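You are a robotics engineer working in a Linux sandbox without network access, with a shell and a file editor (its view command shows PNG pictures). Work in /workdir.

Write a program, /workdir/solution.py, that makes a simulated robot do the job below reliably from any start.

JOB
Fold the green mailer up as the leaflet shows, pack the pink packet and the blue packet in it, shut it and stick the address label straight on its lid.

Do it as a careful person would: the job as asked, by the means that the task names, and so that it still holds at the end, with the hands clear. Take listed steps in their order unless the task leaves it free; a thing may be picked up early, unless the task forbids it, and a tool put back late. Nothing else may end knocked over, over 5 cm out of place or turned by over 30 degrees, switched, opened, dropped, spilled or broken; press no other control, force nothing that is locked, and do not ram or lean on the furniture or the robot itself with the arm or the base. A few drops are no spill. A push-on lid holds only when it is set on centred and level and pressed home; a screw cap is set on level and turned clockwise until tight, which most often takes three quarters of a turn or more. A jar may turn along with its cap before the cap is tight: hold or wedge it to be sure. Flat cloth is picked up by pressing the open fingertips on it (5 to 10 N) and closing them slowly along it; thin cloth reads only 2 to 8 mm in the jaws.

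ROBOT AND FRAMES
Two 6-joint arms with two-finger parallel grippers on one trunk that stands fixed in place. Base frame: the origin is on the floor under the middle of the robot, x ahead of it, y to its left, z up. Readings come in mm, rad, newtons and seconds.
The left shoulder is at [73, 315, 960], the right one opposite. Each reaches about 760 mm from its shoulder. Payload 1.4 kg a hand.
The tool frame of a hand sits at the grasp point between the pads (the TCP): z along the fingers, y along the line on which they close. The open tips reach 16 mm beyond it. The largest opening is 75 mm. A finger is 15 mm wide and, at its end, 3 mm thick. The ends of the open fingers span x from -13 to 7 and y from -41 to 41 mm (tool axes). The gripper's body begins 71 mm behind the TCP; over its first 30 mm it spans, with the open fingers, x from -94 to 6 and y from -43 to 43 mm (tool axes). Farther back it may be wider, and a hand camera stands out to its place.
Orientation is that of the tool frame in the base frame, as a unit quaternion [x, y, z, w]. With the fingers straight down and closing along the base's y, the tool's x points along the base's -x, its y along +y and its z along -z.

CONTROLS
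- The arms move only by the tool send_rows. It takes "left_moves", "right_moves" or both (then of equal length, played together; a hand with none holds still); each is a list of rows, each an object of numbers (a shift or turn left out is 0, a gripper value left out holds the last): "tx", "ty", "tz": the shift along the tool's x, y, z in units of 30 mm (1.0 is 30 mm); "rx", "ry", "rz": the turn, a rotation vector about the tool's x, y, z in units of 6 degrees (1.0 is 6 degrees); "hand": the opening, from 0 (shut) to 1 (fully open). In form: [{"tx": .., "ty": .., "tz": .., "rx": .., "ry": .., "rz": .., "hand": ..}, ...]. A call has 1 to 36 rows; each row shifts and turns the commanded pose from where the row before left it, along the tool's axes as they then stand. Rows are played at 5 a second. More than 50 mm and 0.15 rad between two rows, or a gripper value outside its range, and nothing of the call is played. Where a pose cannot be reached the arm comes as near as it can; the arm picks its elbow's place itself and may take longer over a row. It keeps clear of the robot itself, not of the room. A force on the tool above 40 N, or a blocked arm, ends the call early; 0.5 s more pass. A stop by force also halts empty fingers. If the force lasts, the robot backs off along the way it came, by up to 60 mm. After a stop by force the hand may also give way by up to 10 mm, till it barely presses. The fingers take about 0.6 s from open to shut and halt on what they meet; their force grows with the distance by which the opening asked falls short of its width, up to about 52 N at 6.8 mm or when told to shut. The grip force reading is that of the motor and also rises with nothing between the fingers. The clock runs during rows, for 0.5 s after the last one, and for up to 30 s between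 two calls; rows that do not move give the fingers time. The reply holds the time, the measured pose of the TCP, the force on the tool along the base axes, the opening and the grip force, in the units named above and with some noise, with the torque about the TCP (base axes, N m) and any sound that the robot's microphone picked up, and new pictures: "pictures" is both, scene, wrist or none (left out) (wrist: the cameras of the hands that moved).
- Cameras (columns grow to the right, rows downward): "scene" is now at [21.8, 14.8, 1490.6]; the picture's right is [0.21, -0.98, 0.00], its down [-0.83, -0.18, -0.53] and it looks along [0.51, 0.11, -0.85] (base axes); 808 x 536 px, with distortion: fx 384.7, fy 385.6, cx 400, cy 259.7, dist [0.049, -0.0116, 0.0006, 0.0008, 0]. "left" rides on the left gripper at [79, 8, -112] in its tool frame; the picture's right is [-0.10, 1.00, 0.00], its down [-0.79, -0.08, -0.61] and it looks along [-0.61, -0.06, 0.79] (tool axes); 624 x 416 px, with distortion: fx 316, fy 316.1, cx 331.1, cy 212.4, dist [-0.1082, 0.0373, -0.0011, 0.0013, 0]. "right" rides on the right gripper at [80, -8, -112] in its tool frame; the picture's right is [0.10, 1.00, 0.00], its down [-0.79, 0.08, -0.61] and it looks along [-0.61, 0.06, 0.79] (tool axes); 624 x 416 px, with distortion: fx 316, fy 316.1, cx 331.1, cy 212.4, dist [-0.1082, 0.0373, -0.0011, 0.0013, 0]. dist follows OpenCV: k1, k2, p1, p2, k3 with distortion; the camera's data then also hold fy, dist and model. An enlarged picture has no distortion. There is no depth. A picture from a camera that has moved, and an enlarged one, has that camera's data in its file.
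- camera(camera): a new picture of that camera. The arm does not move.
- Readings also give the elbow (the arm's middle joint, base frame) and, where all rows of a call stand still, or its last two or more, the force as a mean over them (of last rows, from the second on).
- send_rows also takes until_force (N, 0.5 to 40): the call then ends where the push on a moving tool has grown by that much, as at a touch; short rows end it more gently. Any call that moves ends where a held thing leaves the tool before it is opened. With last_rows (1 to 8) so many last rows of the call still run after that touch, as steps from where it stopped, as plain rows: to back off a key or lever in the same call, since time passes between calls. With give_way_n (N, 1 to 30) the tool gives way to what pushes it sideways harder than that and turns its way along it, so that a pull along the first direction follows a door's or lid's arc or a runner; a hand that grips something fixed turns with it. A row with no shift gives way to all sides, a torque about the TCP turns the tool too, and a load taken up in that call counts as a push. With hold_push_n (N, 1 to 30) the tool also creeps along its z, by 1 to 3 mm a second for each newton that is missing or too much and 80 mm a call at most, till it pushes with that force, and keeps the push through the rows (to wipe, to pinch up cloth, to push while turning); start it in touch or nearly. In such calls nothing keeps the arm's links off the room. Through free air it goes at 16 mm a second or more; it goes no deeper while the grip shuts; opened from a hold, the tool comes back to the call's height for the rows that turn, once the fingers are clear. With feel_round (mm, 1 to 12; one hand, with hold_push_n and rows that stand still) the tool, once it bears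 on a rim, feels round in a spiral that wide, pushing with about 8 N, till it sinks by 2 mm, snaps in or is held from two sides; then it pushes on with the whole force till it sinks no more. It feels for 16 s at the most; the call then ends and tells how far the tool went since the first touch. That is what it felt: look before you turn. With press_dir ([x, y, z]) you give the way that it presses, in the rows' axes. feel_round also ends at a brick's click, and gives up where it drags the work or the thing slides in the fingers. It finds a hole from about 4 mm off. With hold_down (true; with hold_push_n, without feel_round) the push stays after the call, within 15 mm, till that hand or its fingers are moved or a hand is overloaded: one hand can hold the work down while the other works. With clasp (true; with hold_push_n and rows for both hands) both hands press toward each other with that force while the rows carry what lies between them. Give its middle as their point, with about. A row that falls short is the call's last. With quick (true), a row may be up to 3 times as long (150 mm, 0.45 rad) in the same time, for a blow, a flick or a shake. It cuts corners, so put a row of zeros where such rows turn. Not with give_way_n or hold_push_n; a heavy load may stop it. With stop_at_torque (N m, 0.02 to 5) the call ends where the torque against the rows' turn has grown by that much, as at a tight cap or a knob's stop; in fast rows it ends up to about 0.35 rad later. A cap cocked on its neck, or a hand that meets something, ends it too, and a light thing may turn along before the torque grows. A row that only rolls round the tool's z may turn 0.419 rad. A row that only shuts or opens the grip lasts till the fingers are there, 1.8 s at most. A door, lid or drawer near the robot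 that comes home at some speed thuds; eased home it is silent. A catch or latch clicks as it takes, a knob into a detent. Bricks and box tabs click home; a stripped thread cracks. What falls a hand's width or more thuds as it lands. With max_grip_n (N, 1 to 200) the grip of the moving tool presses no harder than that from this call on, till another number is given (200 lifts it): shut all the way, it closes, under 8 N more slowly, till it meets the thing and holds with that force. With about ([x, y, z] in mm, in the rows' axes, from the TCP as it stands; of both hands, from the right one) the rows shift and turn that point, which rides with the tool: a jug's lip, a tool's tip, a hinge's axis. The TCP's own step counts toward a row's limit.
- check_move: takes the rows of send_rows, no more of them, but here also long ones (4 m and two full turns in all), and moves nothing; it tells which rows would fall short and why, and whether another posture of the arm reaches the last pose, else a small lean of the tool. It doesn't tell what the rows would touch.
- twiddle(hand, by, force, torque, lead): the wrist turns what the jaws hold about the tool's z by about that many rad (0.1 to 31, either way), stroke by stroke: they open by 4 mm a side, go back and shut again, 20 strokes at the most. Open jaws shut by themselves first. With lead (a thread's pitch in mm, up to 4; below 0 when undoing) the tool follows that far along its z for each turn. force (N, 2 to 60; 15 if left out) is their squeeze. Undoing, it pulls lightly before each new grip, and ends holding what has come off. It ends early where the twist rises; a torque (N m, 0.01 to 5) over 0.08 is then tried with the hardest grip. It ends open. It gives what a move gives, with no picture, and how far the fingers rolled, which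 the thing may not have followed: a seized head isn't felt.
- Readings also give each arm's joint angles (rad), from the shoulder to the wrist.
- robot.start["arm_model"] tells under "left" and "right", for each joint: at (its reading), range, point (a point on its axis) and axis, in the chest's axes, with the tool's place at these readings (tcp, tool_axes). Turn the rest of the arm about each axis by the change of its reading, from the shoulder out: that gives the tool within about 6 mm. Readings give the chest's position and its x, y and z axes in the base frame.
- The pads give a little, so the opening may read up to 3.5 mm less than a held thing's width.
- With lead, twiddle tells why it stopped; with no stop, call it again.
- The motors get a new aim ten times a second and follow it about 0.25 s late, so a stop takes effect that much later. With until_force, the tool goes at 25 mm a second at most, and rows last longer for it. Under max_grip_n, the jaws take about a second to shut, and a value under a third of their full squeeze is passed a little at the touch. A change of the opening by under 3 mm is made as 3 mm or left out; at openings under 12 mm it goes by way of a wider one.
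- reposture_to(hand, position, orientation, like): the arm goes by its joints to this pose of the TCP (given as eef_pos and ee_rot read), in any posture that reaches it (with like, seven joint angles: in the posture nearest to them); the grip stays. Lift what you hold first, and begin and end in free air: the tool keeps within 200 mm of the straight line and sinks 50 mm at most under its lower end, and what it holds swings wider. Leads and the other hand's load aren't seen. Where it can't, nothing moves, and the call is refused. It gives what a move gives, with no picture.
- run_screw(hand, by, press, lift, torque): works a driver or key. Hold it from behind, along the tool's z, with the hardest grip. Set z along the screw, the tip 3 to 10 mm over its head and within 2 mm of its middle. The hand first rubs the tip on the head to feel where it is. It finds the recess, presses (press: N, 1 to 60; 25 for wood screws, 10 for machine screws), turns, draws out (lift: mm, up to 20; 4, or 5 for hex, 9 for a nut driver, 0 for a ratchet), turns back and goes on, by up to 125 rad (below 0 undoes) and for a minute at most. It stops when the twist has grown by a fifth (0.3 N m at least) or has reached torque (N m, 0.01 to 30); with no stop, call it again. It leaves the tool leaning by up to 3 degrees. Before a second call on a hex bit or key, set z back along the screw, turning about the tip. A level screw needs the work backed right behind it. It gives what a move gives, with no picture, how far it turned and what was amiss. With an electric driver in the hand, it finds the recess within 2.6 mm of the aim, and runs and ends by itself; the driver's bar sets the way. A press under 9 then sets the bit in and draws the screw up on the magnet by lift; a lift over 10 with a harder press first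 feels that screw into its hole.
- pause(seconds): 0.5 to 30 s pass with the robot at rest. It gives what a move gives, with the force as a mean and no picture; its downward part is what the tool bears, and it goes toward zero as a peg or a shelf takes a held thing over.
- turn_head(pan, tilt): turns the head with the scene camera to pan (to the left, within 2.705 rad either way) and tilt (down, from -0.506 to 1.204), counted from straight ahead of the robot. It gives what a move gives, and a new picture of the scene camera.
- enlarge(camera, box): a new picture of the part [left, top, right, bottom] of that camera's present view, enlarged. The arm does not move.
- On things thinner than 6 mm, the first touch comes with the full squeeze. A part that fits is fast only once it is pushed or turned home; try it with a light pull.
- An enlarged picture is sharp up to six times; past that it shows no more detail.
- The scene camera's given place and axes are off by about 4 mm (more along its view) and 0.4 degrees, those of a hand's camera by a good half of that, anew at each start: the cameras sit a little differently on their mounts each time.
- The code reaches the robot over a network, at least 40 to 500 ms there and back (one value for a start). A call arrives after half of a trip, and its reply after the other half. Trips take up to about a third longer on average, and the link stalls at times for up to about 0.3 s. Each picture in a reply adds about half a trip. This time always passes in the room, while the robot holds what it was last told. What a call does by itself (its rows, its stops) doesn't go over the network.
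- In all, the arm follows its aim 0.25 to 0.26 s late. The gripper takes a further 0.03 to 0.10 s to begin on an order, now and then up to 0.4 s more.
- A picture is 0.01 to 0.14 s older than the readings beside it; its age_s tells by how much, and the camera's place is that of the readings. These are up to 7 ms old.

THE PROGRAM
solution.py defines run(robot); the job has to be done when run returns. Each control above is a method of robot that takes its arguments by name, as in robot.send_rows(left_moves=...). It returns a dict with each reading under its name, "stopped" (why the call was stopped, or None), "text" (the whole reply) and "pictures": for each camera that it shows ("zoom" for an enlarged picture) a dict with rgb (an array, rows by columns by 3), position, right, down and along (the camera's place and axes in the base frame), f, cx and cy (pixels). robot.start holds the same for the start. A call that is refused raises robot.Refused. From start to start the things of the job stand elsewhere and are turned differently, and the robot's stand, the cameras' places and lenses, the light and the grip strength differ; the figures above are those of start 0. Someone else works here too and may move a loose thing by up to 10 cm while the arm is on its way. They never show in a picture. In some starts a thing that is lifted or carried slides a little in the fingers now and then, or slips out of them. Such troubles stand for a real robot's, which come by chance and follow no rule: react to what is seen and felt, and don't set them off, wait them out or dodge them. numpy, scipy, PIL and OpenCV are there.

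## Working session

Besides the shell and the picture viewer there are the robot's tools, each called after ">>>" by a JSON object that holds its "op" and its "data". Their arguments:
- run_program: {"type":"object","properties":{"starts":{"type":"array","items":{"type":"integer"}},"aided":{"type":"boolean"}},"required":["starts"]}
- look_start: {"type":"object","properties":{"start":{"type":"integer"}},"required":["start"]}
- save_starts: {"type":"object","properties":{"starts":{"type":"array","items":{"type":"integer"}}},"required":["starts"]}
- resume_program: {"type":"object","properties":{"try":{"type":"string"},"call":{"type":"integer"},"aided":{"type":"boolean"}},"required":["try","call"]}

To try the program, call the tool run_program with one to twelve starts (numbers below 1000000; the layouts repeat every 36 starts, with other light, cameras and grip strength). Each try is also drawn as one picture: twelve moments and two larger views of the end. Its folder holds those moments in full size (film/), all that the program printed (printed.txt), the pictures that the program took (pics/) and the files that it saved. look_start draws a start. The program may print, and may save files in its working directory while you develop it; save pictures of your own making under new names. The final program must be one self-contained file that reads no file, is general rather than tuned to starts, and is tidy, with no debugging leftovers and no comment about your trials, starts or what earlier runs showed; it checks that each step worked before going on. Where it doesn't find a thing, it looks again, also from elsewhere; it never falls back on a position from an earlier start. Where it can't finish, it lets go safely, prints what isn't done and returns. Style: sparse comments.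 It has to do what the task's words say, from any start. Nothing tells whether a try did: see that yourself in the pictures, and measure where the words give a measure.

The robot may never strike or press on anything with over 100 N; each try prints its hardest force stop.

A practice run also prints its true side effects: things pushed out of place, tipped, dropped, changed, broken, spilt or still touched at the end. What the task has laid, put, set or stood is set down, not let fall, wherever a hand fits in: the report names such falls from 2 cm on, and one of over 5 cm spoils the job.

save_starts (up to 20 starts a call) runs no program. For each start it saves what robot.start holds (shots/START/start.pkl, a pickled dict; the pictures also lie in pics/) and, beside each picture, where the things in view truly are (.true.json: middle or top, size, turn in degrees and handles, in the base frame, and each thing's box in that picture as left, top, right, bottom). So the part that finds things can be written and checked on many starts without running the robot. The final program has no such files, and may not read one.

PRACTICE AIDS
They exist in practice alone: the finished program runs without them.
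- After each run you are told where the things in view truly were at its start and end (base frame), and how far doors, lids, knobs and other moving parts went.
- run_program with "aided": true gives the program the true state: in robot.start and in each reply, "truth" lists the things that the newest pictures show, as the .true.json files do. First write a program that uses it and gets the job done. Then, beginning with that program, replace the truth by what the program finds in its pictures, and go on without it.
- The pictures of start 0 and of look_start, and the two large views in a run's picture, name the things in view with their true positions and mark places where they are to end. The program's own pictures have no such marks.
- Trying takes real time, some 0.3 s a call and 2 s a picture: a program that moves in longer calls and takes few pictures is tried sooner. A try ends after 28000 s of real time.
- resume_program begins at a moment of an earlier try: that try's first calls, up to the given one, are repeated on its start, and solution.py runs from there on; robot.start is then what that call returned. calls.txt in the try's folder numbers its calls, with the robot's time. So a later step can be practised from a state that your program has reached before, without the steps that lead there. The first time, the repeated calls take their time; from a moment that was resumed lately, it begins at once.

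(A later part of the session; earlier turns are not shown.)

```bash
cd /workdir && cat src/shape.py src/plan.py
```

```text
def block(x, y, z):
    return np.array([[a, b, c] for a in x for b in y for c in z], float)


def strung(p, q, pitch):
    return np.linspace(p, q, int(np.linalg.norm(np.subtract(q, p)) / pitch) + 2)


def thinned(points, pitch):
    return points[np.sort(np.unique((points / pitch).round(), axis=0, return_index=True)[1])]


class Shape:
    """Convex solids, known by their faces and by points along their edges."""

    def __init__(self, *solids, pitch=22.0):
        self.solids = solids
        hulls = [ConvexHull(corners) for corners in solids]
        faces = [np.unique(hull.equations.round(4), axis=0) for hull in hulls]
        self.faces = np.concatenate(faces)
        self.ends = np.cumsum([0] + [len(f) for f in faces])
        edges = [strung(*hull.points[[s[i], s[i - 1]]], pitch) for hull in hulls for s in hull.simplices for i in range(3)]
        self.points = np.concatenate([*solids, thinned(np.concatenate(edges), pitch)])

    def distances(self, points):
        """Each solid's distance from the nearest of the points."""
        heights = self.faces[:, :3] @ points.T + self.faces[:, 3:]
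        return np.array([heights[a:b].max(0).min() for a, b in zip(self.ends, self.ends[1:])])


FINGER = np.r_[block((-5, 6.5), (0, 2.5), [14.5]), block((-89, 24), (0, 30), [-50]), block((-89, 10), (0, 30), [-70])]
HAND_BODY = [block((-94, 8), (-43, 43), (-101, -71)), block((-76, -12), (-32, 32), (-200, -100)),
             block((62, 102), (-26, 26), (-135, -100)), block((-10, 70), (-8, 8), (-140, -125))]
TRUNK = [block((-100, 160), (-470, 470), (855, 900)), block((-100, 115), (-95, 95), (500, 1500))]


@lru_cache(None)
def hand_shape(opening):
    finger = FINGER + [0, opening / 2, 0]
    return Shape(finger, finger * [1, -1, 1], *HAND_BODY)


def panel_points(outline, pitch=7.0):
    outline = np.array(outline, np.float32)
    (u0, v0), (u1, v1) = outline.min(0), outline.max(0)
    inner = [(u, v) for u in np.arange(u0, u1, 3 * pitch) for v in np.arange(v0, v1, 3 * pitch)
             if cv2.pointPolygonTest(outline, (float(u), float(v)), False) > 0]
    rim = np.concatenate([strung(p, q, pitch)[1:] for p, q in zip(outline, np.roll(outline, 1, 0))])
    points = np.r_[rim, np.reshape(inner, (-1, 2))]
    return np.c_[points, np.full(len(points), CARD / 2)]


PANEL_POINTS = {name: panel_points(panel[3]) for name, panel in PANELS.items()}


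@lru_cache(256)
def card_points(angles, without=()):
    return np.concatenate([apply(T, PANEL_POINTS[name]) for name, T in folded(dict(angles)).items() if name not in without])
# A hand's part in a step: it exerts force at its point `at` and may touch the panels `on` or the card within `near` of it.
# It is kept on course along the first `free` of its axes and follows the card along the others.
Touch = namedtuple("Touch", "pose opening force at on axes free near", defaults=(0.0, NONE, TIP, (), np.eye(3), 0, 0))
Stage = namedtuple("Stage", "hands place angles")


def turn(axis, degrees):
    return rot_exp(math.radians(degrees) * unit(axis))


def leaning(right, back, spin, side=1):
    """Fingers down in the mailer's axes, the wrist leaning right and back, the camera spun from the front to the right."""
    down = np.array([[0.0, -1, 0], [-1, 0, 0], [0, 0, -1]])
    return rot_y(math.radians(side * right)) @ rot_x(-math.radians(back)) @ rot_z(math.radians(side * spin)) @ down


def posed(R, point, at=TIP):
    return frame(R, np.asarray(point, float) - R @ at)


def backed(touch, shift, **changes):
    return touch._replace(**{"pose": shifted(touch.pose, shift), "force": NONE, "free": 0, **changes})


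def carried(touch, move):
    return touch._replace(pose=move @ touch.pose, force=move[:3, :3] @ touch.force, axes=touch.axes @ move[:3, :3].T)


def limbs(arm, q):
    """The hand's pose and points along the arm."""
    T, joints = arm.links(q + arm.offset)
    _, elbow, wrist, knuckle = apply(arm.base, joints)
    return arm.base @ T, np.array([knuckle, wrist, 0.75 * wrist + 0.25 * elbow, (wrist + elbow) / 2, elbow])


def apart(one, two):
    spare = [np.linalg.norm(one[2][:, None] - two[2], axis=2).min() - 145]
    for (shape, T, _), (other, U, limb) in ((one, two), (two, one)):
        spare += [shape.distances(apply(inverse(T) @ U, other.points)).min() - 15, shape.distances(apply(inverse(T), limb)).min() - 70]
    return min(spare)


def margins(stage, room):
    """Spare distances (mm) from joint limits, the table, the room, the card and the other hand."""
    angles = tuple(stage.angles.items())
    card = apply(stage.place, card_points(angles))
    out = {"card room": room.distances(card[::2]).min() + 5, "card table": card[:, 2].min() - TABLE + 20}
    real, sent = [], []
    for arm, touch in stage.hands.items():
        q, shape, back = arm.solve(touch.pose), hand_shape(4 * round(touch.opening / 4)), inverse(touch.pose)
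        reached, limb = limbs(arm, q)
        points = apply(touch.pose, shape.points)
        pressed = q + arm.lean(q, touch.force, touch.at) if touch.force.any() else q
        slack = 100 * min(arm.slack(q), arm.slack(pressed))
        short = gap(reached, touch.pose)[0] if q[2] + arm.offset[2] < 0.25 else 0
        near = shape.distances(apply(back, card))
        if touch.on or touch.near:
            others = apply(back @ stage.place, card_points(angles, touch.on))
            near[:2] = shape.distances(others[((others - touch.at) ** 2).sum(1) > touch.near ** 2])[:2]
        out[arm.name + " joints"] = min(slack, slack * math.sin(q[4]), 100 * math.sin(q[4]) - 17) - short
        out[arm.name + " table"] = points[shape.points[:, 2] < -45, 2].min() - TABLE - CARD
        out[arm.name + " room"] = min(room.distances(points).min(), room.distances(limb).min() - 45)
        out[arm.name + " fingers"] = 2 * near[:2].min()
        out[arm.name + " card"] = min(near[2:].min(), np.linalg.norm(card[::6, None] - limb, axis=2).min() - 45)
        real.append((shape, touch.pose, limb))
        sent.append(real[-1] if pressed is q else (shape, *limbs(arm, pressed)))
    if len(real) == 2:
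        out["hands"] = apart(*real)
        out["commands"] = apart(*sent) + 5 if any(t.force.any() for t in stage.hands.values()) else out["hands"] + 5
    return out


def choose(make, room, ranges, others=(), wanted=15.0, tries=4):
    """The settings, each given as (liked, low, high), that leave the most room in the stages that make(*settings) gives."""
    liked, low, high = np.array(ranges, float).T
    span = high - low

    def spare(x):
        return np.array([m for stage in make(*(low + (x - 1) * span)) for m in margins(stage, room).values()])

    def misfit(x):
        lack = np.maximum(wanted - spare(x), 0)
        return np.r_[lack * np.sqrt(1 + np.minimum(lack, 2 * wanted) / 4), 12 * (x - 1 - (liked - low) / span)]

    random = np.random.default_rng(0)
    starts = [1 + (np.array(guess) - low) / span for guess in (liked, *others)]
    best = None
    for i in range(len(starts) + tries - 1):
        x = starts[i] if i < len(starts) else min(1 + random.random((15, len(span))), key=lambda x: (misfit(x) ** 2).sum())
        fit = least_squares(misfit, np.clip(x, 1.001, 1.999), bounds=(1, 2), diff_step=0.004, max_nfev=20, ftol=0.02, xtol=0.003)
        if best is None or fit.cost < best.cost:
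            best, least = fit, spare(fit.x).min()
        if least > wanted / 2:
            break
    return low + (best.x - 1) * span, least
```

```bash
cd /workdir && cat src/mover.py
```

```text
class Mover(Body):
    """Moves the hands among the things on the table."""

    def __init__(self, robot):
        super().__init__(robot)
        self.place, self.angles, self.things = np.eye(4), dict.fromkeys(PANELS, 0.0), {}
        self.furnish()

    def furnish(self):
        self.room = Shape(*TRUNK, *self.things.values(), pitch=500)

    def hand(self, side):
        return self.right if side > 0 else self.left

    def stage(self, hands, angles=None, place=None):
        return Stage(hands, self.place if place is None else place, {**self.angles, **(angles or {})})

    def plan(self, what, make, ranges, others=(), ways=((),)):
        """The best of the ways, each a tuple of first arguments for make, followed by its settings."""
        found = []
        for way in ways:
            settings, least = choose(partial(make, *way), self.room, ranges, others)
            found.append((least, [*way, *settings]))
            if least > 8:
                break
        least, settings = max(found, key=lambda f: f[0])
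        self.planned(what, make, settings)
        if least < -4:
            raise Failed(f"there is no room to {what}")
        return settings

    def resting(self, arm):
        return Touch(posed(attitude(-15 * arm.side, 20), [330, 330 * arm.side, 1000]))

    def route(self, arm, touch, wanted=15.0):
        """Joint positions by which the arm gets to the pose, as clear of everything as may be."""
        other = self.hand(arm.side)
        opening = max(touch.opening, arm.grip * WIDEST)

        def spare(q):
            hands = {arm: Touch(arm.true_pose(q), opening), other: Touch(other.goal, other.grip * WIDEST)}
            return np.array([m for name, m in margins(self.stage(hands), self.room).items() if "joints" not in name])

        ends = [arm.goal, touch.pose]
        poses = [shifted(T, d) for T in ends for k in (50, 120, 200) for d in (k * UP, -k * T[:3, 2], k * unit([-0.3, arm.side, 1]))]
        poses += [shifted(blend(*ends, 0.5), [x, y * arm.side, z]) for x, y, z in ((0, 0, 120), (0, 120, 80), (-80, 60, 160))]
        nodes = [arm.aim, arm.solve(touch.pose)] + [q for q in map(arm.solve, poses + [self.resting(arm).pose]) if arm.slack(q) > 0.03]
        needed = np.minimum(wanted, np.minimum(spare(nodes[0]), spare(nodes[1])) - 2)
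        cost = np.linalg.norm((np.array(nodes)[:, None] - nodes) * [2, 2, 2, 1, 1, 1], axis=2) + 0.05
        tried = set()
        while True:
            before, way = dijkstra(cost, indices=0, return_predecessors=True)[1], [1]
            while way[0]:
                way.insert(0, before[way[0]])
            new = [leg for leg in zip(way, way[1:]) if leg not in tried]
            if not new:
                return [nodes[i] for i in way]
            for i, j in new:
                along = np.linspace(nodes[i], nodes[j], int(cost[i, j] / 0.09) + 3)
                cost[i, j] = cost[j, i] = cost[i, j] + max(0, max((needed - spare(q)).max() for q in along))
                tried |= {(i, j), (j, i)}

    def travel(self, arm, touch):
        way = self.route(arm, touch)
        path = [q for start, end in zip(way, way[1:]) for q in self.sweep(arm, end, start)]
        grips = np.where(np.arange(len(path)) < len(path) // 2, arm.grip, touch.opening / WIDEST)
        if not self.play({arm: arm.check(path)}, {arm: grips}, {arm: np.zeros((len(path), 6))}):
            raise Failed(f"the {arm.name} arm was stopped on its way")

    def glide(self, *steps, step=15.0, rows=1, **options):
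        """Take the hands through these touches in straight lines, with their forces and openings."""
        arms = list(steps[0])
        paths, grips, leads = ({arm: [] for arm in arms} for _ in range(3))
        last = {arm: (arm.goal, arm.grip, arm.lead) for arm in arms}
        for hands in steps:
            sizes = [gap(last[arm][0], hands[arm].pose) for arm in arms]
            jaws = max(abs(t.opening - last[arm][1] * WIDEST) * t.force.any() for arm, t in hands.items())
            n = max(rows, *(math.ceil(max(d / step, a / 0.1, jaws / 6)) for d, a in sizes))
            for arm in arms:
                touch, (T, grip, lead) = hands[arm], last[arm]
                last[arm] = touch.pose, touch.opening / WIDEST, arm.lean(arm.solve(touch.pose), touch.force, touch.at)
                for s in np.arange(1, n + 1) / n:
                    paths[arm] += arm.check([arm.solve(blend(T, touch.pose, s))])
                    grips[arm].append(min(1.0, max(0.0, grip + s * (last[arm][1] - grip))))
                    leads[arm].append(lead + s * (last[arm][2] - lead))
        if not self.play(paths, grips, leads, **options):
            raise Failed("a hand was stopped")

    def guide(self, steps, limit=5.0, give=5.0, tolerance=4.0):
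        """Take the hands through these touches, pressing harder or less as they lag or run ahead."""
        slip = {arm: np.zeros(3) for arm in steps[0]}
        extra = {arm: np.zeros(3) for arm in steps[0]}
        for hands in steps:
            last = hands is steps[-1]
            for attempt in range(6 if last else 3):
                self.glide({arm: t._replace(pose=shifted(t.pose, slip[arm] @ t.axes), force=t.force + extra[arm] @ t.axes)
                            for arm, t in hands.items()}, rows=1 if attempt else 2)
                lags = []
                for arm, t in hands.items():
                    miss, free = t.axes @ (apply(t.pose, t.at) - apply(arm.pose, t.at)), t.axes[:t.free]
                    lag = miss[:t.free] + slip[arm][:t.free]
                    slip[arm][t.free:] = np.clip(-miss[t.free:], -give, give)
                    more = 0.8 * np.linalg.solve(free @ arm.give(t.at) @ free.T + np.eye(t.free), lag) + 0.04 * lag
                    extra[arm][:t.free] = np.clip(extra[arm][:t.free] + more, -limit, limit)
                    lags.append(np.linalg.norm(lag))
                    self.trace(arm, t, miss, extra[arm])
                if max(lags) < (2.0 if last else tolerance):
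                    break
            if max(lags) > 15:
                raise Failed("the card does not follow the hand")

    def approach(self, arm, touch, away):
        """Bring the hand to the touch from that far away, without its force."""
        self.travel(arm, backed(touch, away))
        self.glide({arm: backed(touch, 4 * unit(away) if touch.force.any() else NONE)})
        self.settle(arm, tries=2)

    def press(self, hands):
        (arm, touch), = hands.items()
        self.approach(arm, touch, 45 * UP)
        self.glide({arm: touch}, rows=4)

    def leave(self, arm, away, opening=None):
        touch = Touch(arm.goal, arm.grip * WIDEST)
        steps = [touch, touch] if arm.lead.any() else []
        if opening is not None:
            touch = touch._replace(opening=opening)
            steps += [touch] * 3
        self.glide(*[{arm: t} for t in steps + [backed(touch, away)]], step=20)
```

```bash
cd /workdir && cat src/fold.py
```

```text
def gripping(u, v, heading, camera=1):
    """Fingers flat on both faces of the unfolded blank, their tips at (u, v)."""
    return aimed([u, v, CARD / 2], [cos(heading), sin(heading), 0], [camera * sin(heading), -camera * cos(heading), 0])


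def tipped(point, axis, degrees):
    return nudge(np.r_[NONE, math.radians(degrees) * unit(axis)], np.array(point, float))


def rested(place, angles):
    return shifted(place, UP * (TABLE + CARD / 2 - apply(place, card_points(tuple(angles.items())))[:, 2].min()))


PIN = [(20, -10, 45), (35, 15, 55), (0, -40, 30), (90, -20, 130)]
# The three crease angles of a side wall; the hand's lean and opening; its push on the card and toward the box.
ROLL = [(40, 0, 0, 55, 0, 0.8, 0), (58, 2, 1, 55, 0, 1.3, 0), (76, 3, 2, 55, 0, 1.5, 0), (90, 6, 5, 55, 0, 2.2, 0),
        (91, 8, 7, 55, 70, 2.3, 0), (92, 18, 15, 50, 70, 3.2, 0), (89, 30, 25, 45, 70, 3.4, -0.5), (85, 42, 35, 40, 70, 3.6, -0.3),
        (83, 54, 45, 34, 68, 3.8, 0), (83, 63, 55, 26, 60, 4.0, 1), (84, 70, 65, 18, 50, 4.0, 2.5), (86, 76, 72, 10, 38, 4.0, 3.5)]


class Folder(Mover):
    def nudging(self, angles, panel, along, depth, R, opening=0.0, finger=0, free=1, moments=None):
        """A fingertip on a panel's outer face, `depth` in from its edge, holding its crease at that angle."""
        angles = {**self.angles, **angles}
        _, crease, away, _ = PANELS[panel]
        T = panel_pose(panel, angles)
        out, normal = T[:3, :2] @ away, T[:3, 2]
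        edge = apply(T, [*(crease + np.multiply(away, panel_size(panel)[1]) + along * np.abs(away[::-1])), 0])
        flanks = np.concatenate([(FINGER[4:8] * [1, s, 1] - TIP) @ R.T for s in ([finger] if finger else [1, -1])])
        ride = np.clip(np.arctan2(flanks @ normal, flanks @ out).max(), 0, 1.2) if R[:, 2] @ out < 0 else 0
        corner = 5.5 * abs(R[:, 0] @ normal) + (1.2 if finger else 2.5) * abs(R[:, 1] @ normal)
        tip = edge - depth * (math.cos(ride) * out + math.sin(ride) * normal) - corner * normal
        contact = edge if ride else tip
        moments = {panel: crease_moment(panel, angles[panel], self.angles[panel]), **(moments or {})}
        levers = np.array([cross(axis, contact - point) for point, axis in (crease_line(name, angles) for name in moments)])
        force = np.linalg.solve(levers.T @ levers + 60 * np.eye(3), levers.T @ list(moments.values()))
        at, turned = TIP + [0, finger * (opening / 2 + 1.2), 0], self.place[:3, :3]
        axes = np.array([normal, out, cross(normal, out)]) @ turned.T
        return Touch(self.place @ posed(R, tip, at), opening, turned @ force, at, (), axes, free, depth + 10)

    def pinch(self, arm):
        self.hold(arm, 1, 0, max_grip_n=200)
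        if not 1.0 < arm.opening < 5.0:
            raise Failed(f"the {arm.name} hand did not get hold of the card")

    def pinning(self, side, u, right, back, spin):
        pose = self.place @ posed(leaning(right, back, spin, side), [side * u, 0, CARD + 2])
        return {self.hand(side): Touch(pose, force=-20 * UP, near=25)}

    def front_grip(self, place, angles, u, slant, side=1):
        pose = place @ panel_pose("front", {**self.angles, **angles}) @ gripping(side * u, -82, 90 + side * slant, side)
        return Touch(pose, at=apply(inverse(pose) @ place, [side * u, -59, 0]), on=("front", ("front ear", side)))

    def grasp(self, arm, touch, away, opening=40):
        self.approach(arm, backed(touch, NONE, opening=opening), away)
        self.pinch(arm)

    def raise_front(self):
        left, right = self.arms

        def pushed(angle, u, lean, back, *pin):
            touch = self.nudging({"front": angle}, "front", u, np.interp(angle, [35, 60], [8, 15]), leaning(lean, back, 90), 28, 1)
            held = Touch(self.place @ posed(leaning(*pin, -1), [-18, 32, CARD + 2]), force=-20 * UP, near=25)
            return self.stage({right: touch, left: held}, {"front": angle})

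        rest = self.angles["front"]
        settings = self.plan("raise the front wall", lambda *s: [pushed(a, *s) for a in (rest, 90, 158)], [(35, 10, 55), (25, 0, 45), (-30, -45, -25)] + PIN[1:])
        first = pushed(rest, *settings).hands
        self.travel(right, self.resting(right))
        self.press({left: first[left]})
        self.approach(right, backed(first[right], -10 * self.place[:3, 1]), 45 * UP)
        self.glide({right: first[right]}, step=4)
        self.guide([{right: pushed(a, *settings).hands[right]} for a in (*range(22, 143, 12), 150, 158) if a > rest])
        self.snap("front", "right")
        self.robot.pause(seconds=18)
        self.angles.update({"front": 93, ("front ear", 1): -22, ("front ear", -1): -22})
        free = backed(pushed(85, *settings).hands[right], NONE)
        self.glide({right: pushed(128, *settings).hands[right]}, {right: free}, {right: backed(free, -45 * free.pose[:3, 2])}, rows=3)
        self.leave(left, 80 * UP)

    def raise_back(self, target):
        left, right = self.arms
        start, broken = self.place, 30.0

        def lifting(angle, u, slant, *pin):
            place, angles = start @ tipped([0, 59, CARD / 2], [-1, 0, 0], angle), {"back": angle, "front": min(self.angles["front"], 104 - angle)}
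            grip = self.front_grip(place, angles, u, slant)
            force = place[:3, 2] * (crease_moment("back", angle, 0) / 118 + 0.2)
            held = Touch(start @ posed(leaning(*pin, -1), [-45, 76, CARD + 2]), force=-14 * UP, near=25)
            return self.stage({right: grip._replace(force=force, axes=place[:3, [2, 1, 0]].T, free=1), left: held}, angles, place)

        def both(place, angles, u, slant, v, skew, loaded=False):
            angles = {**self.angles, **angles}
            lid = place @ panel_pose("lid", angles) @ gripping(-60, v, -skew)
            crease = apply(inverse(lid) @ place, crease_line("lid", angles)[0] + [u, 0, 0])
            wall = (place @ panel_pose("back", angles))[:3, [2, 1, 0]].T
            bend, unbend = crease_moment("back", angles["back"], broken), crease_moment("lid", angles["lid"], 0)
            pushes = [(bend - unbend) / 63, min(-bend / 118 - 0.5, (bend - unbend) / 63 * cos(angles["back"]))]
            force = np.linalg.lstsq([wall[0], place[:3, 2]], pushes, rcond=None)[0] * loaded
            counter = -force * [1, 1, angles["back"] < 80] - loaded * UP * (angles["back"] >= 80)
            return self.stage({left: Touch(lid, 0, force, crease, ("lid", ("wing", -1)), wall, 1),
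                               right: self.front_grip(place, angles, u, slant)._replace(force=counter, axes=place[:3, [1, 0, 2]].T, free=1)},
                              angles, place)

        def taking(tilt, roll, yaw, pull, sag, *grips):
            R = turn(UP, yaw) @ turn([0, 1, 0], roll) @ turn([-1, 0, 0], tilt + 0.8 * roll + broken)
            angles = {**self.angles, "front": 85 - sag, "back": broken}
            return both(rested(target @ posed(R, [0, -59 - pull, 0], [0, -59, 0]), angles), angles, *grips)

        def bending(angle, *grips):
            return both(target, {"front": np.interp(angle, [95, 157], [82, 66]), "back": angle, "lid": np.interp(angle, [95, 157], [0, -50])}, *grips, loaded=True)

        def lowering(share, take, *grips):
            angles = {**self.angles, "front": 82, "back": 80}
            angles = {name: angle + share * (angles[name] - angle) for name, angle in take.angles.items()}
            return both(rested(blend(take.place, target, share), angles), angles, *grips, loaded=True)

        def stages(*settings):
            take, grips = taking(*settings), settings[5:]
            wide = take.hands[left]._replace(opening=WIDEST)
            eased = both(target, {"back": 92, "lid": -22}, *grips)
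            out = backed(eased.hands[left], -85 * eased.hands[left].pose[:3, 2], opening=WIDEST)
            return [take._replace(hands={**take.hands, left: t}) for t in (wide, backed(wide, -85 * take.place[:3, 0]))] + [
                lowering(0.35, take, *grips), lowering(0.7, take, *grips), bending(110, *grips), bending(157, *grips), eased._replace(hands={left: out})]

        settings = self.plan("raise the back wall", stages, [
            (5, -5, 30), (15, 0, 35), (0, -40, 40), (0, -60, 100), (15, 0, 30), (10, -30, 50), (25, -10, 45), (180, 160, 205), (20, -10, 40)])
        grips = settings[5:]
        pin = self.plan("break the back crease", lambda *s: [lifting(a, *grips[:2], *s) for a in (0, 58)], [(40, 15, 60), (0, -30, 40), (60, -30, 130)])
        flat = lifting(0, *grips[:2], *pin).hands
        self.grasp(right, flat[right], -60 * flat[right].pose[:3, 2])
        self.press({left: flat[left]})
        self.guide([{right: lifting(a, *grips[:2], *pin).hands[right]} for a in (8, 18, 28, 38, 48, 58)], limit=3)
        self.snap("broken")
        self.glide(*[{right: backed(lifting(a, *grips[:2], *pin).hands[right], NONE)} for a in (48, 39, broken)])
        rests, eased, take = self.angles, lifting(broken, *grips[:2], *pin), taking(*settings)
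        self.place, self.angles = eased.place, eased.angles
        self.leave(left, -90 * flat[left].pose[:3, 2])
        self.travel(left, self.resting(left))
        self.glide({right: take.hands[right]._replace(force=0.4 * UP)})
        self.settle(right, tries=1)
        self.place, self.angles = take.place, take.angles
        self.snap("lifted")
        self.grasp(left, take.hands[left], -85 * take.place[:3, 0], WIDEST)
        self.place, self.angles = target, rests
        self.glide(*[lowering(share, take, *grips).hands for share in np.linspace(0.1, 1, 10)])
        self.snap("down")
        self.guide([bending(angle, *grips).hands for angle in (90, 104, 118, 130, 140, 149, 157)])
        self.snap("bent")
        self.robot.pause(seconds=18)
        self.angles.update({"back": 92, "lid": -22, ("back ear", 1): -22, ("back ear", -1): -22})
        rest = both(target, {}, *grips).hands
        self.glide(rest, rows=8)
        self.leave(left, -85 * rest[left].pose[:3, 2], WIDEST)
        self.leave(right, 65 * UP, 30)

    def fold_ear(self, wall, side, holder):
        arm, ear, way = self.hand(side), (wall + " ear", side), 1 if wall == "back" else -1
        start = self.angles[ear]

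        def touch(angle, right, back, spin, swing):
            R = turn(UP, -side * way * swing * (1 - angle / 145)) @ leaning(right, back, spin, side)
            push = self.nudging({ear: angle, wall: upright(angle)}, ear, way * 81, 17, R)
            return push._replace(force=0.85 * push.force - UP * np.interp(angle, [60, 110], [0, 1.2]))

        def upright(angle):
            return np.interp(angle, [0, 60], [self.angles[wall], 90])

        def stages(*settings):
            first = touch(start, *settings)
            return [self.stage({arm: backed(first, 30 * first.axes[1] - 10 * first.axes[0]), **holder})] + [
                self.stage({arm: touch(a, *settings), **holder}, {ear: a, wall: upright(a)}) for a in (start, 40, 90, 145)]

        settings = self.plan("fold an ear", stages, [(45, 25, 72), (-10, -35, 35), (-40, -100, 130), (0, -30, 30)], [(50, 0, -80, 0), (65, 0, 20, 0)])
        first = touch(start, *settings)
        self.approach(arm, backed(first, -10 * first.axes[0]), 30 * first.axes[1])
        self.guide([{arm: touch(angle, *settings)} for angle in np.linspace(start, 145, 11)[1:]], limit=3)
        self.robot.pause(seconds=6)
        self.snap("ear", arm.name)
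        self.angles[ear] = 82
        last = touch(62, *settings)
        self.glide(*[{arm: touch(angle, *settings)} for angle in (125, 105, 85)], {arm: backed(last, NONE)},
                   {arm: backed(last, -30 * last.pose[:3, 2])})

    def fold_ears(self, side):
        self.travel(self.hand(side), self.resting(self.hand(side)))
        holder = self.pinning(-side, *self.plan("hold the base", lambda *s: [self.stage(self.pinning(-side, *s))], PIN))
        self.press(holder)
        self.look()
        for wall in ("back", "front"):
            self.fold_ear(wall, side, holder)
        self.leave(self.hand(-side), 70 * UP)

    def rock(self, side):
        """Bend a side flap up by tipping the box onto it."""
        arm = self.hand(side)

        def rocked(angle, u, slant, wall=self.angles["front"]):
            place = self.place @ tipped([side * 88.5, 0, CARD / 2], [0, side, 0], angle)
            grip = self.front_grip(place, {"front": wall}, u, slant, side)
            edge = apply(inverse(grip.pose) @ self.place, [side * 135, -50, 0])
            return self.stage({arm: grip._replace(force=-UP * min(4.5, angle / 4), at=edge)}, {("outer", side): angle}, place)

        settings = self.plan("tip the box", lambda *s: [rocked(a, *s) for a in (0, 55)], [(0, -45, 45), (-10, -35, 25)])
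        level = rocked(0, *settings).hands[arm]
        self.travel(self.hand(-side), self.resting(self.hand(-side)))
        self.grasp(arm, level, -60 * level.pose[:3, 2], 30)
        self.glide(*[rocked(angle, *settings).hands for angle in (11, 22, 33, 44, 55, 55)])
        self.snap("rocked")
        self.glide(*[{arm: backed(rocked(angle, *settings).hands[arm], NONE)} for angle in (44, 33, 22, 11, 0)], rocked(0, *settings, 92).hands)
        self.angles["outer", side] = sprung_back(55)
        self.leave(arm, 65 * UP, 30)

    def roll_side(self, side):
        arm = self.hand(side)
        outer, top, inner = (("outer", side), ("top", side), ("inner", side))
        self.travel(arm, self.resting(arm))

        def rolled(wall, strip, fold, lean, opening, push, inward, v, back, *pin):
            angles = {outer: wall, top: strip, inner: fold}
            touch = self.nudging(angles, inner, v, 22, leaning(lean, back, 0, side), opening, side, 1 + (strip > 25))
            touch = touch._replace(force=push * touch.axes[0] - inward * side * self.place[:3, 0])
            return self.stage({arm: touch, **self.pinning(-side, *pin)}, angles)

        course = [(self.angles[outer], 0, 0, 55, 0, 0, 0)] + ROLL
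        settings = self.plan("roll a side wall", lambda *s: [rolled(*course[i], *s) for i in (0, 5, 8, 10, 12)], [(-5, -25, 10), (-20, -45, -5)] + PIN)
        self.press(self.pinning(-side, *settings[2:]))
        self.look()
        steps = [{arm: rolled(*state, *settings).hands[arm]} for state in course]
        first = steps[0][arm]
        self.approach(arm, backed(first, -8 * first.axes[0]), 45 * side * self.place[:3, 0])
        self.guide(steps[1:6], limit=1)
        self.snap("up", arm.name)
        self.guide(steps[6:10], limit=3)
        self.snap("over", arm.name)
        self.guide(steps[10:], limit=3)
        self.snap("rolled", arm.name)
        self.lock_side(side, *settings[:2])
        self.angles.update({outer: 90, top: 90, inner: 90, ("front ear", side): 90, ("back ear", side): 90})
        self.snap("left", arm.name)
        self.leave(self.hand(-side), 70 * UP)

    def lock_side(self, side, v, back):
        """Squeeze the rolled flap into a double wall, ease its tabs over the floor and press them into their slots."""
        arm = self.hand(side)

        def squeezing(lean, lift):
            return {arm: Touch(self.place @ posed(leaning(lean, back, 0, side), [side * 90, v, 26], TIP - [0, side * 4.5, 0]), 0, lift * UP)}

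        def over(u, height, opening=0, push=0):
            return {arm: Touch(self.place @ posed(leaning(0, back, 0, side), [side * u, v, height]), opening, -push * UP)}

        self.clicks = 0
        self.glide(squeezing(0, -1), rows=6)
        for lean in (16, 22, 28):
            self.glide(squeezing(lean, 4), squeezing(0, -1), rows=5)
            if arm.opening < 11:
                break
        self.snap("squeezed", arm.name)
        if not 6 < arm.opening < 12:
            raise Failed("a side wall does not close")
        self.glide(squeezing(0, 0), over(85, 26, 22), over(85, 78, 22), over(82.5, 78), over(82.5, 72), rows=3)
        self.settle(arm)
        self.glide(over(82.5, 68, 0, 8), over(82.5, 68, 0, 19), rows=4)
        self.glide(over(82.5, 70), over(82.5, 125), rows=3)
        if not self.clicks:
            raise Failed("the tabs of a side wall did not click")
```

```bash
cd /workdir && cat src/lid.py src/dev2.py src/g1.py src/cal25.py build.py dry.py rep.sh
```

```text
class Closer(Folder):
    def crease(self, flap, side, holder):
        """Take a flap of the lid by its faces and twist it about its crease."""
        arm = self.hand(side)

        def twisted(share, u, v, slant, ahead):
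            angles = {**self.angles, flap: 102 * share}
            pose = panel_pose(flap, angles) @ gripping(side * u, v, 90 + side * (90 + slant), -side)
            pose = tipped(pose[:3, 3], crease_line(flap, angles)[1], max(0, ahead - 102 * share)) @ pose
            return self.stage({arm: Touch(self.place @ pose, on=(flap,)), **holder}, angles)

        def clear(stage, opening):
            touch = stage.hands[arm]
            return [stage._replace(hands={arm: backed(touch, -k * touch.pose[:3, 2], opening=opening), **holder}) for k in (0, 45)]

        def stages(*settings):
            return clear(twisted(0, *settings), 60) + clear(twisted(0.55, *settings), 24) + [twisted(1, *settings)]

        spot = [(30, 0, 48), (268, 260, 276), (60, 5, 90)] if flap == "tuck" else [(103, 97, 108), (190, 170, 200), (30, -10, 70)]
        settings = self.present("crease a flap of the lid", stages, spot + [(0, 0, 35)], holder)
        flat = twisted(0, *settings).hands[arm]
        self.grasp(arm, flat, -45 * flat.pose[:3, 2], 60)
        self.glide(*[{arm: twisted(share, *settings).hands[arm]} for share in np.linspace(0.1, 1, 10)])
        self.snap("twisted")
        self.robot.pause(seconds=3)
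        self.glide(*[{arm: twisted(share, *settings).hands[arm]} for share in (0.85, 0.7, 0.55)])
        self.angles[flap] = 55
        self.leave(arm, -45 * arm.goal[:3, 2], 24)

    def hold_front(self, side):
        arm = self.hand(side)
        self.travel(self.hand(-side), self.resting(self.hand(-side)))
        self.look()
        settings = self.plan("hold the box", lambda *s: [self.stage({arm: self.front_grip(self.place, {}, *s, side)})], [(10, -20, 40), (30, 0, 45)])
        grip = self.front_grip(self.place, {}, *settings, side)._replace(force=-6 * UP)
        self.grasp(arm, grip, 60 * UP, 30)
        self.glide({arm: grip}, rows=3)
        return {arm: grip}

    def near_home(self, x, y, yaw):
        return frame(turn(UP, yaw) @ self.home[:3, :3], self.home[:3, 3] + [x, y, 0])

    def present(self, what, make, ranges, holder):
        """Plan a step along with the place of the box, and bring the box there with the hand that holds it."""
        (arm, grip), = holder.items()

        def slid(x, y, yaw):
            return self.near_home(x, y, yaw) @ inverse(self.place)

        def stages(*settings):
            move = slid(*settings[-3:])
            return [Stage({a: carried(t, move) for a, t in s.hands.items()}, move @ s.place, s.angles) for s in make(*settings[:-3])]

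        *settings, x, y, yaw = self.plan(what, stages, ranges + [(0, -10, 40), (0, -60, 60), (-15 * arm.side, -45, 45)])
        goal = carried(grip, slid(x, y, yaw))
        self.travel(self.hand(arm.side), self.resting(self.hand(arm.side)))
        self.glide({arm: backed(grip, NONE)}, {arm: backed(goal, NONE)})
        self.settle(arm)
        holder[arm], self.place = goal, slid(x, y, yaw) @ self.place
        self.glide(holder, rows=3)
        self.look()
        return settings

    def let_go(self, arm):
        self.leave(arm, 65 * UP, 24)

    def clamping(self, side, lid, u, v, slant, opening=0.0, place=None):
        """The hand on the lid and a wing that is folded onto it, one finger lying against the lid."""
        angles, place = {**self.angles, "lid": lid, ("wing", side): 172}, self.place if place is None else place
        grip = shifted(gripping(side * u, v, 90 + side * (90 + slant), -side), max(2, opening / 2 - 4) * UP)
        return self.stage({self.hand(side): Touch(place @ panel_pose("lid", angles) @ grip, opening, on=("lid", ("wing", side)))}, angles, place)

    def unclamping(self, side, lid, grip, place=None):
        stage = self.clamping(side, lid, *grip, 60, place)
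        return [stage._replace(hands={arm: backed(t, k * side * stage.place[:3, 0]) for arm, t in stage.hands.items()}) for k in (0, 55)]

    def flatten_wing(self, side, holder, swung):
        """Fold a creased wing right onto the lid, so that it will stay past the square."""
        arm, lid = self.hand(side), self.angles["lid"]

        def pushing(away, force, *grip):
            stage = self.clamping(side, lid, *grip)
            outward = side * self.place[:3, 0]
            return stage._replace(hands={arm: backed(stage.hands[arm], away * outward, opening=64, force=-force * outward), **holder})

        grip = self.present("flatten a wing", lambda *s: [pushing(68, 0, *s), pushing(0, 0, *s), self.clamping(side, swung, *s)],
                            [(44, 38, 48), (190, 176, 200), (0, -30, 30)], holder)
        steps = [{arm: pushing(*state, *grip).hands[arm]} for state in ((68, 0), (54, 0), (27, 3.5), (0, 2.5))]
        self.travel(arm, steps[0][arm])
        self.glide(*steps[1:], step=7)
        self.snap("pushed")
        self.hold(arm, 1, 0)
        self.glide(self.clamping(side, lid, *grip).hands, rows=2)
        if not 4 < arm.opening < 12:
            raise Failed("a wing did not fold")
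        self.angles["wing", side] = 100
        return grip

    def fold_right_wing(self):
        holder = self.hold_front(-1)
        if self.angles["wing", 1] < 40:
            self.crease(("wing", 1), 1, holder)
        lid = self.angles["lid"]
        grip = self.flatten_wing(1, holder, lid)
        self.glide(*[stage.hands for stage in self.unclamping(1, lid, grip)], rows=6)
        self.let_go(self.left)

    def swing_lid(self):
        left, right = self.arms
        holder = self.hold_front(1)
        for flap in ("tuck", ("wing", -1)):
            if self.angles[flap] < 40:
                self.crease(flap, -1, holder)
        lid = self.angles["lid"]
        grip = self.flatten_wing(-1, holder, 45)
        self.let_go(right)
        self.travel(right, self.resting(right))
        self.glide(*[{left: self.clamping(-1, angle, *grip).hands[left]._replace(force=-2.5 * UP)} for angle in np.linspace(lid, 45, 12)])
        self.snap("swung")
        self.robot.pause(seconds=4)
        shift = self.plan("set the box down", lambda *s: self.unclamping(-1, 16, grip, self.near_home(*s)), [(0, -10, 40), (0, -60, 60), (28, 15, 45)])
        self.glide(*[self.clamping(-1, angle, *grip).hands for angle in (36, 26, 16)])
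        self.place, self.angles["lid"] = self.near_home(*shift), 16
        self.glide(self.clamping(-1, 16, *grip).hands, *[stage.hands for stage in self.unclamping(-1, 16, grip)], rows=8)

    def shut_lid(self):
        """With the left hand as a stop behind the box, one right finger bends the tuck in and the other lowers the lid."""
        left, right = self.arms
        lid, rest, behind = self.angles["lid"], self.angles["tuck"], self.place[:3, 1]

        def tucking(angle, tuck, depth, closing, u, lean, back, *stop):
            angles, R = {"lid": angle, "tuck": tuck}, turn([-1, 0, 0], back) @ leaning(lean, 0, 90)
            lower = self.nudging(angles, "tuck", u, depth, R, 0, 1)
            upper = self.nudging(angles, "lid", u, 28, R, 0, -1, moments={"lid": closing})
            span = (lower.pose[:3, 3] - upper.pose[:3, 3]) @ upper.axes[0] / max(0.1, lower.pose[:3, 1] @ upper.axes[0])
            touch = self.nudging(angles, "tuck", u, depth, R, min(span + 8 * (not closing), 72), 1, 2)
            touch = touch._replace(force=touch.force + upper.force, on=("lid", "tuck"))
            held = self.nudging(angles, "back", u, 20, leaning(*stop, -1))
            return self.stage({right: touch, left: held._replace(force=-max(0, touch.force @ behind - 0.5) * behind)}, angles)

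        def shutting(angle, push, u, lean, back, *stop):
            angles = {"lid": angle, "tuck": np.interp(angle, [67, 90], [103, 90])}
            touch = self.nudging(angles, "lid", u, 26, turn([-1, 0, 0], back) @ leaning(lean, 0, 90), 56, -1, 2)
            return self.stage({right: touch._replace(force=-push * UP)}, angles)

        def stages(*settings):
            first, *later = (tucking(*course[i], *settings) for i in (0, 4, 8, -1))
            return [first._replace(hands={arm: backed(t, away[arm]) for arm, t in first.hands.items()}), *later, shutting(90, 12, *settings)]

        away = {left: 15 * behind + 15 * UP, right: 30 * UP}
        course = [(*state, 11, 0) for state in [*np.linspace((lid, rest), (40, rest + 14), 4), (43, 82), (45, 91), (46, 100)]]
        course += [(48, 108, 16, 0), (53, 111, 20, 150), (58, 111, 23, 250), (63, 111, 25, 280), (68, 109, 26, 300)]
        settings = self.plan("shut the lid", stages, [(18, 14, 30), (20, 0, 45), (-26, -40, -15), (55, 20, 75), (25, 0, 50), (80, -90, 130)])
        steps = [tucking(*state, *settings).hands for state in course]
        self.approach(left, backed(steps[0][left], NONE), away[left])
        self.approach(right, backed(steps[0][right], 8 * UP), away[right])
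        self.guide([{right: hands[right]} for hands in steps[:3]], limit=3)
        for part in (steps[3:5], steps[5:7], steps[7:9], steps[9:10], steps[10:11], steps[11:]):
            self.guide(part, limit=4)
            self.snap("tuck", "right")
        self.glide({left: backed(steps[-1][left], 3 * behind), **shutting(68, 2, *settings).hands}, rows=4)
        self.snap("free", "right")
        self.guide([shutting(angle, 4, *settings).hands for angle in (74, 80, 85, 89)], limit=6)
        self.snap("down", "right")
        self.glide(shutting(90, 14, *settings).hands, rows=4)
        self.snap("pressed", "right")
        self.robot.pause(seconds=10)
        self.angles.update({"lid": 90, "tuck": 90})
        self.leave(right, 70 * UP)
        self.leave(left, away[left])
import os, pickle, base64, sys, io, zlib, time
np.set_printoptions(precision=1, suppress=True, linewidth=170)
LOG=None; DRY=False; T0=time.time(); NSNAP=[0]
def log(*a):
    global LOG
    LOG = LOG or open('log.txt', 'w'); print(*a, file=LOG, flush=True)
NAMES={'front wall':'front','back wall':'back','lid':'lid','tuck flap':'tuck'}
for _w,_s in(('right',1),('left',-1)):
    for _a,_b in(('front ear',)*2,('back ear',)*2,('lid wing','wing'),('outer wall','outer'),('wall top','top'),('inner wall','inner')): NAMES[f'{_w} {_a}']=(_b,_s)
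def short(k): return k if isinstance(k,str) else 'LR'[k[1]>0]+''.join(w[0] for w in k[0].split())
def true_angles(r): return {NAMES[t['name'][13:]]:t['now'] for t in r.get('truth',[]) if 'now' in t and t['name'][13:] in NAMES}
def told(r):
    o=[f"{t['name'][:5]} {[round(c) for c in t['centre']]} {t['yaw']:.0f} tilt {t.get('tilt')}" for t in r.get('truth',[]) if t['name']=='green mailer']
    return ' '.join(o+['%s=%.0f'%(short(k),v) for k,v in sorted(true_angles(r).items(),key=lambda kv:short(kv[0])) if abs(v)>1.5])
def snap(b,tag,cam='scene'):
    if cam=='scene':
        c=b.cam; p=apply(b.place,[0,20,50])-c['position']; x,y=[c[k]+c['f']*(p@c[d])/(p@c['along']) for k,d in(('cx','right'),('cy','down'))]
        r=b.robot.enlarge(camera=cam,box=[int(x-150),int(y-110),int(x+150),int(y+90)]); cam='zoom'
    else: r=b.robot.camera(camera=cam)
    cv2.imwrite(f's{NSNAP[0]:03d}_{tag}.png',r['pictures'][cam]['rgb'][:,:,::-1]); NSNAP[0]+=1
    log('*',tag,'t',b.reply.get('t'),told(r),'open',[a.opening for a in b.arms]); return r
def true_look(b):
    r=snap(b,'look')
    for t in r['truth']:
        if t['name']=='green mailer': b.place=frame(rot_z(math.radians(t['yaw'])),[*t['centre'][:2],740])
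    b.angles.update(true_angles(r))
def trace(b,arm,t,miss,extra): log('   ',arm.name[0],'miss',miss,'F',t.axes@t.force,'extra',extra[:t.free],'read',-t.axes@arm.force)
def worst(make,settings,room):
    w={}
    for i,st in enumerate(make(*settings)):
        for k,v in margins(st,room).items():
            if v<float(os.environ.get("SHOW",12)) and v<w.get(k,(99,))[0]: w[k]=(round(v),i)
    return w
def planned(b,what,make,s):
    w=worst(make,s,b.room); log('plan',what,np.array(s),w); b.drawn(what,make(*s))
    for a in b.arms:
        m,i=w.get(a.name+' joints',(9,0))
        if m<3: log('   joints',a.name,np.round(a.solve(make(*s)[i].hands[a].pose),2).tolist())
Mover.snap=snap; Mover.trace=trace; Mover.planned=planned; Mover.drawn=lambda *a:None
if not hasattr(Folder,'look'): Mover.look=true_look
_take=Body.take
def take(self,reply):
    odd=[l for l in reply['text'].split('\n') if not l.startswith(('t:','left_','right_','chest','head pan','taken')) and not('joints allow' in l and '[0.0, 0.0]' not in l and '[0.0, -0.0]' not in l) and 'times;' not in l]
    if odd: log('!!',reply.get('t'),' | '.join(odd)[:300])
    return _take(self,reply)
Body.take=take
class Counted:
    def __init__(self,robot,n=0): self._r,self._n=robot,n; self.start,self.Refused=robot.start,robot.Refused
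    def __getattr__(self,name):
        f=getattr(self._r,name)
        def call(**k):
            self._n+=1; return f(**k)
        return call
class _P(pickle.Pickler):
    def persistent_id(self,o):
        if isinstance(o,Counted): return 'robot'
        if isinstance(o,type) and globals().get(o.__name__) is o and o.__module__==Body.__module__: return o.__name__
def checkpoint(b,name):
    f=io.BytesIO(); keep=b.reply; b.reply={k:v for k,v in keep.items() if k!='pictures'}; _P(f).dump(b); b.reply=keep
    pickle.dump((b.robot._n,zlib.compress(f.getvalue())),open(f'ck_{name}.pkl','wb')); log('== ck',name,'call',b.robot._n,'t',b.reply.get('t'),'real %.0f'%(time.time()-T0))
def restore(robot):
    n,blob=pickle.loads(base64.b64decode(RESUME[1])); robot=Counted(robot,n)
    class U(pickle.Unpickler):
        def persistent_load(self,k): return robot if k=='robot' else globals()[k]
    return U(io.BytesIO(zlib.decompress(blob))).load()
def staged(robot,make,stages,fix=lambda b:None):
    names=list(stages)
    if RESUME: b=restore(robot); i=names.index(RESUME[2] or RESUME[0])
    else: b=make(Counted(robot)); i=0
    fix(b)
    for k,n in enumerate(names[i:]):
        if k: checkpoint(b,n)
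        if n==UNTIL: return
        try: stages[n](b)
        except Failed as e:
            if DRY: raise
            log('FAILED',e); b.snap('failed'); break
    checkpoint(b,'end')
def fix(b):
    b.__class__=Closer
    b.home=frame(rot_z(math.radians(-90)),[380,0,740])
    if hasattr(b,'things'): return
    b.place=b.B; b.angles={**dict.fromkeys(PANELS,0.),'front':82}
    box=lambda x,y,yaw,a,c,h:apply(frame(rot_z(math.radians(yaw)),[x,y,740]),block((-a/2,a/2),(-c/2,c/2),(0,h)))
    b.things={'pink':box(367,291,-114,82,50,18),'blue':box(596,221,99,82,50,18),'feeder':box(570,-359,-86,120,150,75),'leaflet':np.array([[x+d*100,y,740+d*300] for x in(725,800) for y in(60,560) for d in(0,1)],float)}
    b.furnish(); b.cam={k:np.array(v) for k,v in CAM25.items()}
STAGES={'front':lambda b:(b.leave(b.left,10*UP),b.look(),b.raise_front()),
'back':lambda b:(b.travel(b.left,b.resting(b.left)),b.look(),b.raise_back(frame(rot_z(math.radians(-85)),[375,0,740])),b.look()),
'earsL':lambda b:b.fold_ears(-1),
'earsR':lambda b:b.fold_ears(1),
'rockR':lambda b:(b.look(),b.rock(1)),
'sideR':lambda b:b.roll_side(1),
'rockL':lambda b:(b.look(),b.rock(-1)),
'sideL':lambda b:(b.roll_side(-1),b.look()),
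'wings':lambda b:b.fold_right_wing(),
'swing':lambda b:b.swing_lid(),
'tuck':lambda b:(b.look(),b.shut_lid()),
'shut':lambda b:(b.look(),b.robot.pause(seconds=10),b.look())}
def run(robot): staged(robot,None,STAGES,fix)
CAL={'left': [-0.0030519117538515255, 0.014566806192380774, -0.014395081122608953, -0.022264363153214076, -0.02933013940898483, -0.04249159485486987, -9.096757509497378, 2.0735108330327656, -1.7815188397179256, 0.0002206331142043561, -0.02010833000585454, 0.0030519217756951535, 0.2843578676149401, 0.4639066899944779, -3.305407114654704, 0.0010975998970572402, -0.0018436439030415663, -0.00014001750438530589], 'right': [0.006648172660228581, 0.009301360592267363, 0.006024101854230538, 0.06667583466278017, 0.03619329803889994, 0.059854713366353694, 15.35101330516578, -2.5566063359937505, -4.1487242719653, -0.0004237798329101193, -0.023703883759124956, 0.006648072223902304, 0.7186472847456206, -0.18232342214369843, -2.5764494758312604, -0.0019208113423070914, -0.0060560884004466475, 0.00044552063915297624]}
def preset(b):
    for a in b.arms:
        p=np.array(CAL[a.name]); a.offset=p[:6]; a.base=nudge(p[6:12],a.shoulder); a.mount=nudge(p[12:18],[79,0,-112])
CAM25={'position': [22.4, -3.2, 1489.7], 'right': [-0.0467, -0.9989, 0.0], 'down': [-0.8555, 0.04, -0.5163], 'along': [0.5158, -0.0241, -0.8564], 'f': 373.3, 'cx': 400.0, 'cy': 259.7}
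"""build.py part... [@RUN:checkpoint[:stage]] [-until]"""
import sys,glob,base64,pickle
parts=[a for a in sys.argv[1:] if a[0] not in '@-']; res=[a for a in sys.argv[1:] if a[0]=='@']; until=[a[1:] for a in sys.argv[1:] if a[0]=='-']
s='\n\n'.join(open(f'src/{n}.py').read() for n in parts)
if 'dev' in parts or 'dev2' in parts:
    r=None
    if res:
        run,ck,*st=res[0][1:].split(':'); run,_,start=run.partition('.'); d=glob.glob(f'runs/{int(run):03d}_start{start or "*"}')[0]; raw=open(f'{d}/ck_{ck}.pkl','rb').read()
        r=(ck,base64.b64encode(raw).decode(),st[0] if st else None); print('resume',d,'call',pickle.loads(raw)[0])
    s+=f'\nRESUME={r!r}\nUNTIL={until[0] if until else None!r}\n'
open('solution.py','w').write(s)
"""dry.py [words]: runs solution.py on a kinematic stand-in; prints plans and tight spots; draws the planned stages whose title has one of the words."""
import sys,pickle,numpy as np,cv2,os
from scipy.spatial import ConvexHull
G={'__name__':'sol'}; exec(compile(open('/workdir/solution.py').read(),'/workdir/solution.py','exec'),G); globals().update({k:v for k,v in G.items() if k!='__name__'})
SHOTS=[]
def draw(b,st,tag):
    polys=[]
    for n,T in folded(st.angles).items():
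        o=np.array(PANELS[n][3],float); polys.append((apply(st.place@T,np.c_[o,np.full(len(o),1.5)]),(70,170,70)))
    sol=[(apply(t.pose,V),(200,140,90) if a.side>0 else (90,140,220)) for a,t in st.hands.items() for V in hand_shape(t.opening).solids]+[(V,(170,170,170)) for k,V in b.things.items() if k!='leaflet']
    for V,col in sol:
        h=ConvexHull(V)
        for s,e in zip(h.simplices,h.equations): polys.append((V[s],tuple(float(c*(.65+.35*e[:3]@[-.4,.3,.85])) for c in col)))
    ims=[]; u=unit(st.place[:3,0]*[1,1,0]); v=np.cross(UP,u)
    for right,up in((u,v),(u,UP),(v,UP)):
        near=np.cross(right,up); im=np.full((250,310,3),245,np.uint8); c=st.place[:3,3]+30*v+[0,0,110]
        for V,col in sorted(polys,key=lambda p:(p[0]@near).mean()):
            p=np.c_[155+(V-c)@right*.6,150-(V-c)@up*.6].round().astype(np.int32); cv2.fillPoly(im,[p],col)
            if len(V)>3: cv2.polylines(im,[p],True,(0,70,0),1)
        ims.append(im)
    cv2.putText(ims[0],tag,(4,16),0,.5,(0,0,0)); SHOTS.append(np.vstack(ims))
def planned(b,what,stages):
    if any(w in what for w in sys.argv[1:]):
        for st in stages: draw(b,st,what)
ROWS=[0]
class Any(float):
    __lt__=__gt__=lambda a,b:True
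def play(self,paths,grips=None,leads=None,**o):
    st=self.parted(paths,grips or{},leads or{}); n=len(next(iter(st.values()))); ROWS[0]+=n*.2+.8
    for a in paths:
        for r in self.rows(a,st[a]):
            d=30*np.linalg.norm([r['tx'],r['ty'],r['tz']]); t=np.radians(6)*np.linalg.norm([r['rx'],r['ry'],r['rz']])
            if d>49 or t>.147: print('ROW TOO LONG',d,t)
        a.q=a.aim+FLEX*a.lead/(1/STIFFNESS+FLEX); a.opening=Any()
    return True
class Fake:
    start=pickle.load(open('/workdir/shots/25/start.pkl','rb')); Refused=Exception
    def __getattr__(s,n): return lambda **k:s.start
Body.play=play; Body.settle=lambda *a,**k:None; Mover.drawn=planned
Mover.snap=Mover.trace=Mover.look=lambda *a,**k:None
G['log']=print; G['checkpoint']=lambda b,n:print('==',n,'%.0f s'%ROWS[0]); G['DRY']=True
os.chdir('/workdir/tmp')
try: G['run'](Fake())
finally:
    if SHOTS: cv2.imwrite('/workdir/tmp/a.png',np.hstack(SHOTS[-5:]))
# rep.sh [regex from which traces are shown] [first pic] [n pics]: log of the last run + montage
d=$(sh last.sh); awk "/${1:-NEVER}/{f=1} f||!/^    /" $d/log.txt | cut -c1-170; python3 mont.py $(ls $d/s0*.png | tail -n +$((${2:-0}+1)) | head -${3:-12}) -c 4 -w 440
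```

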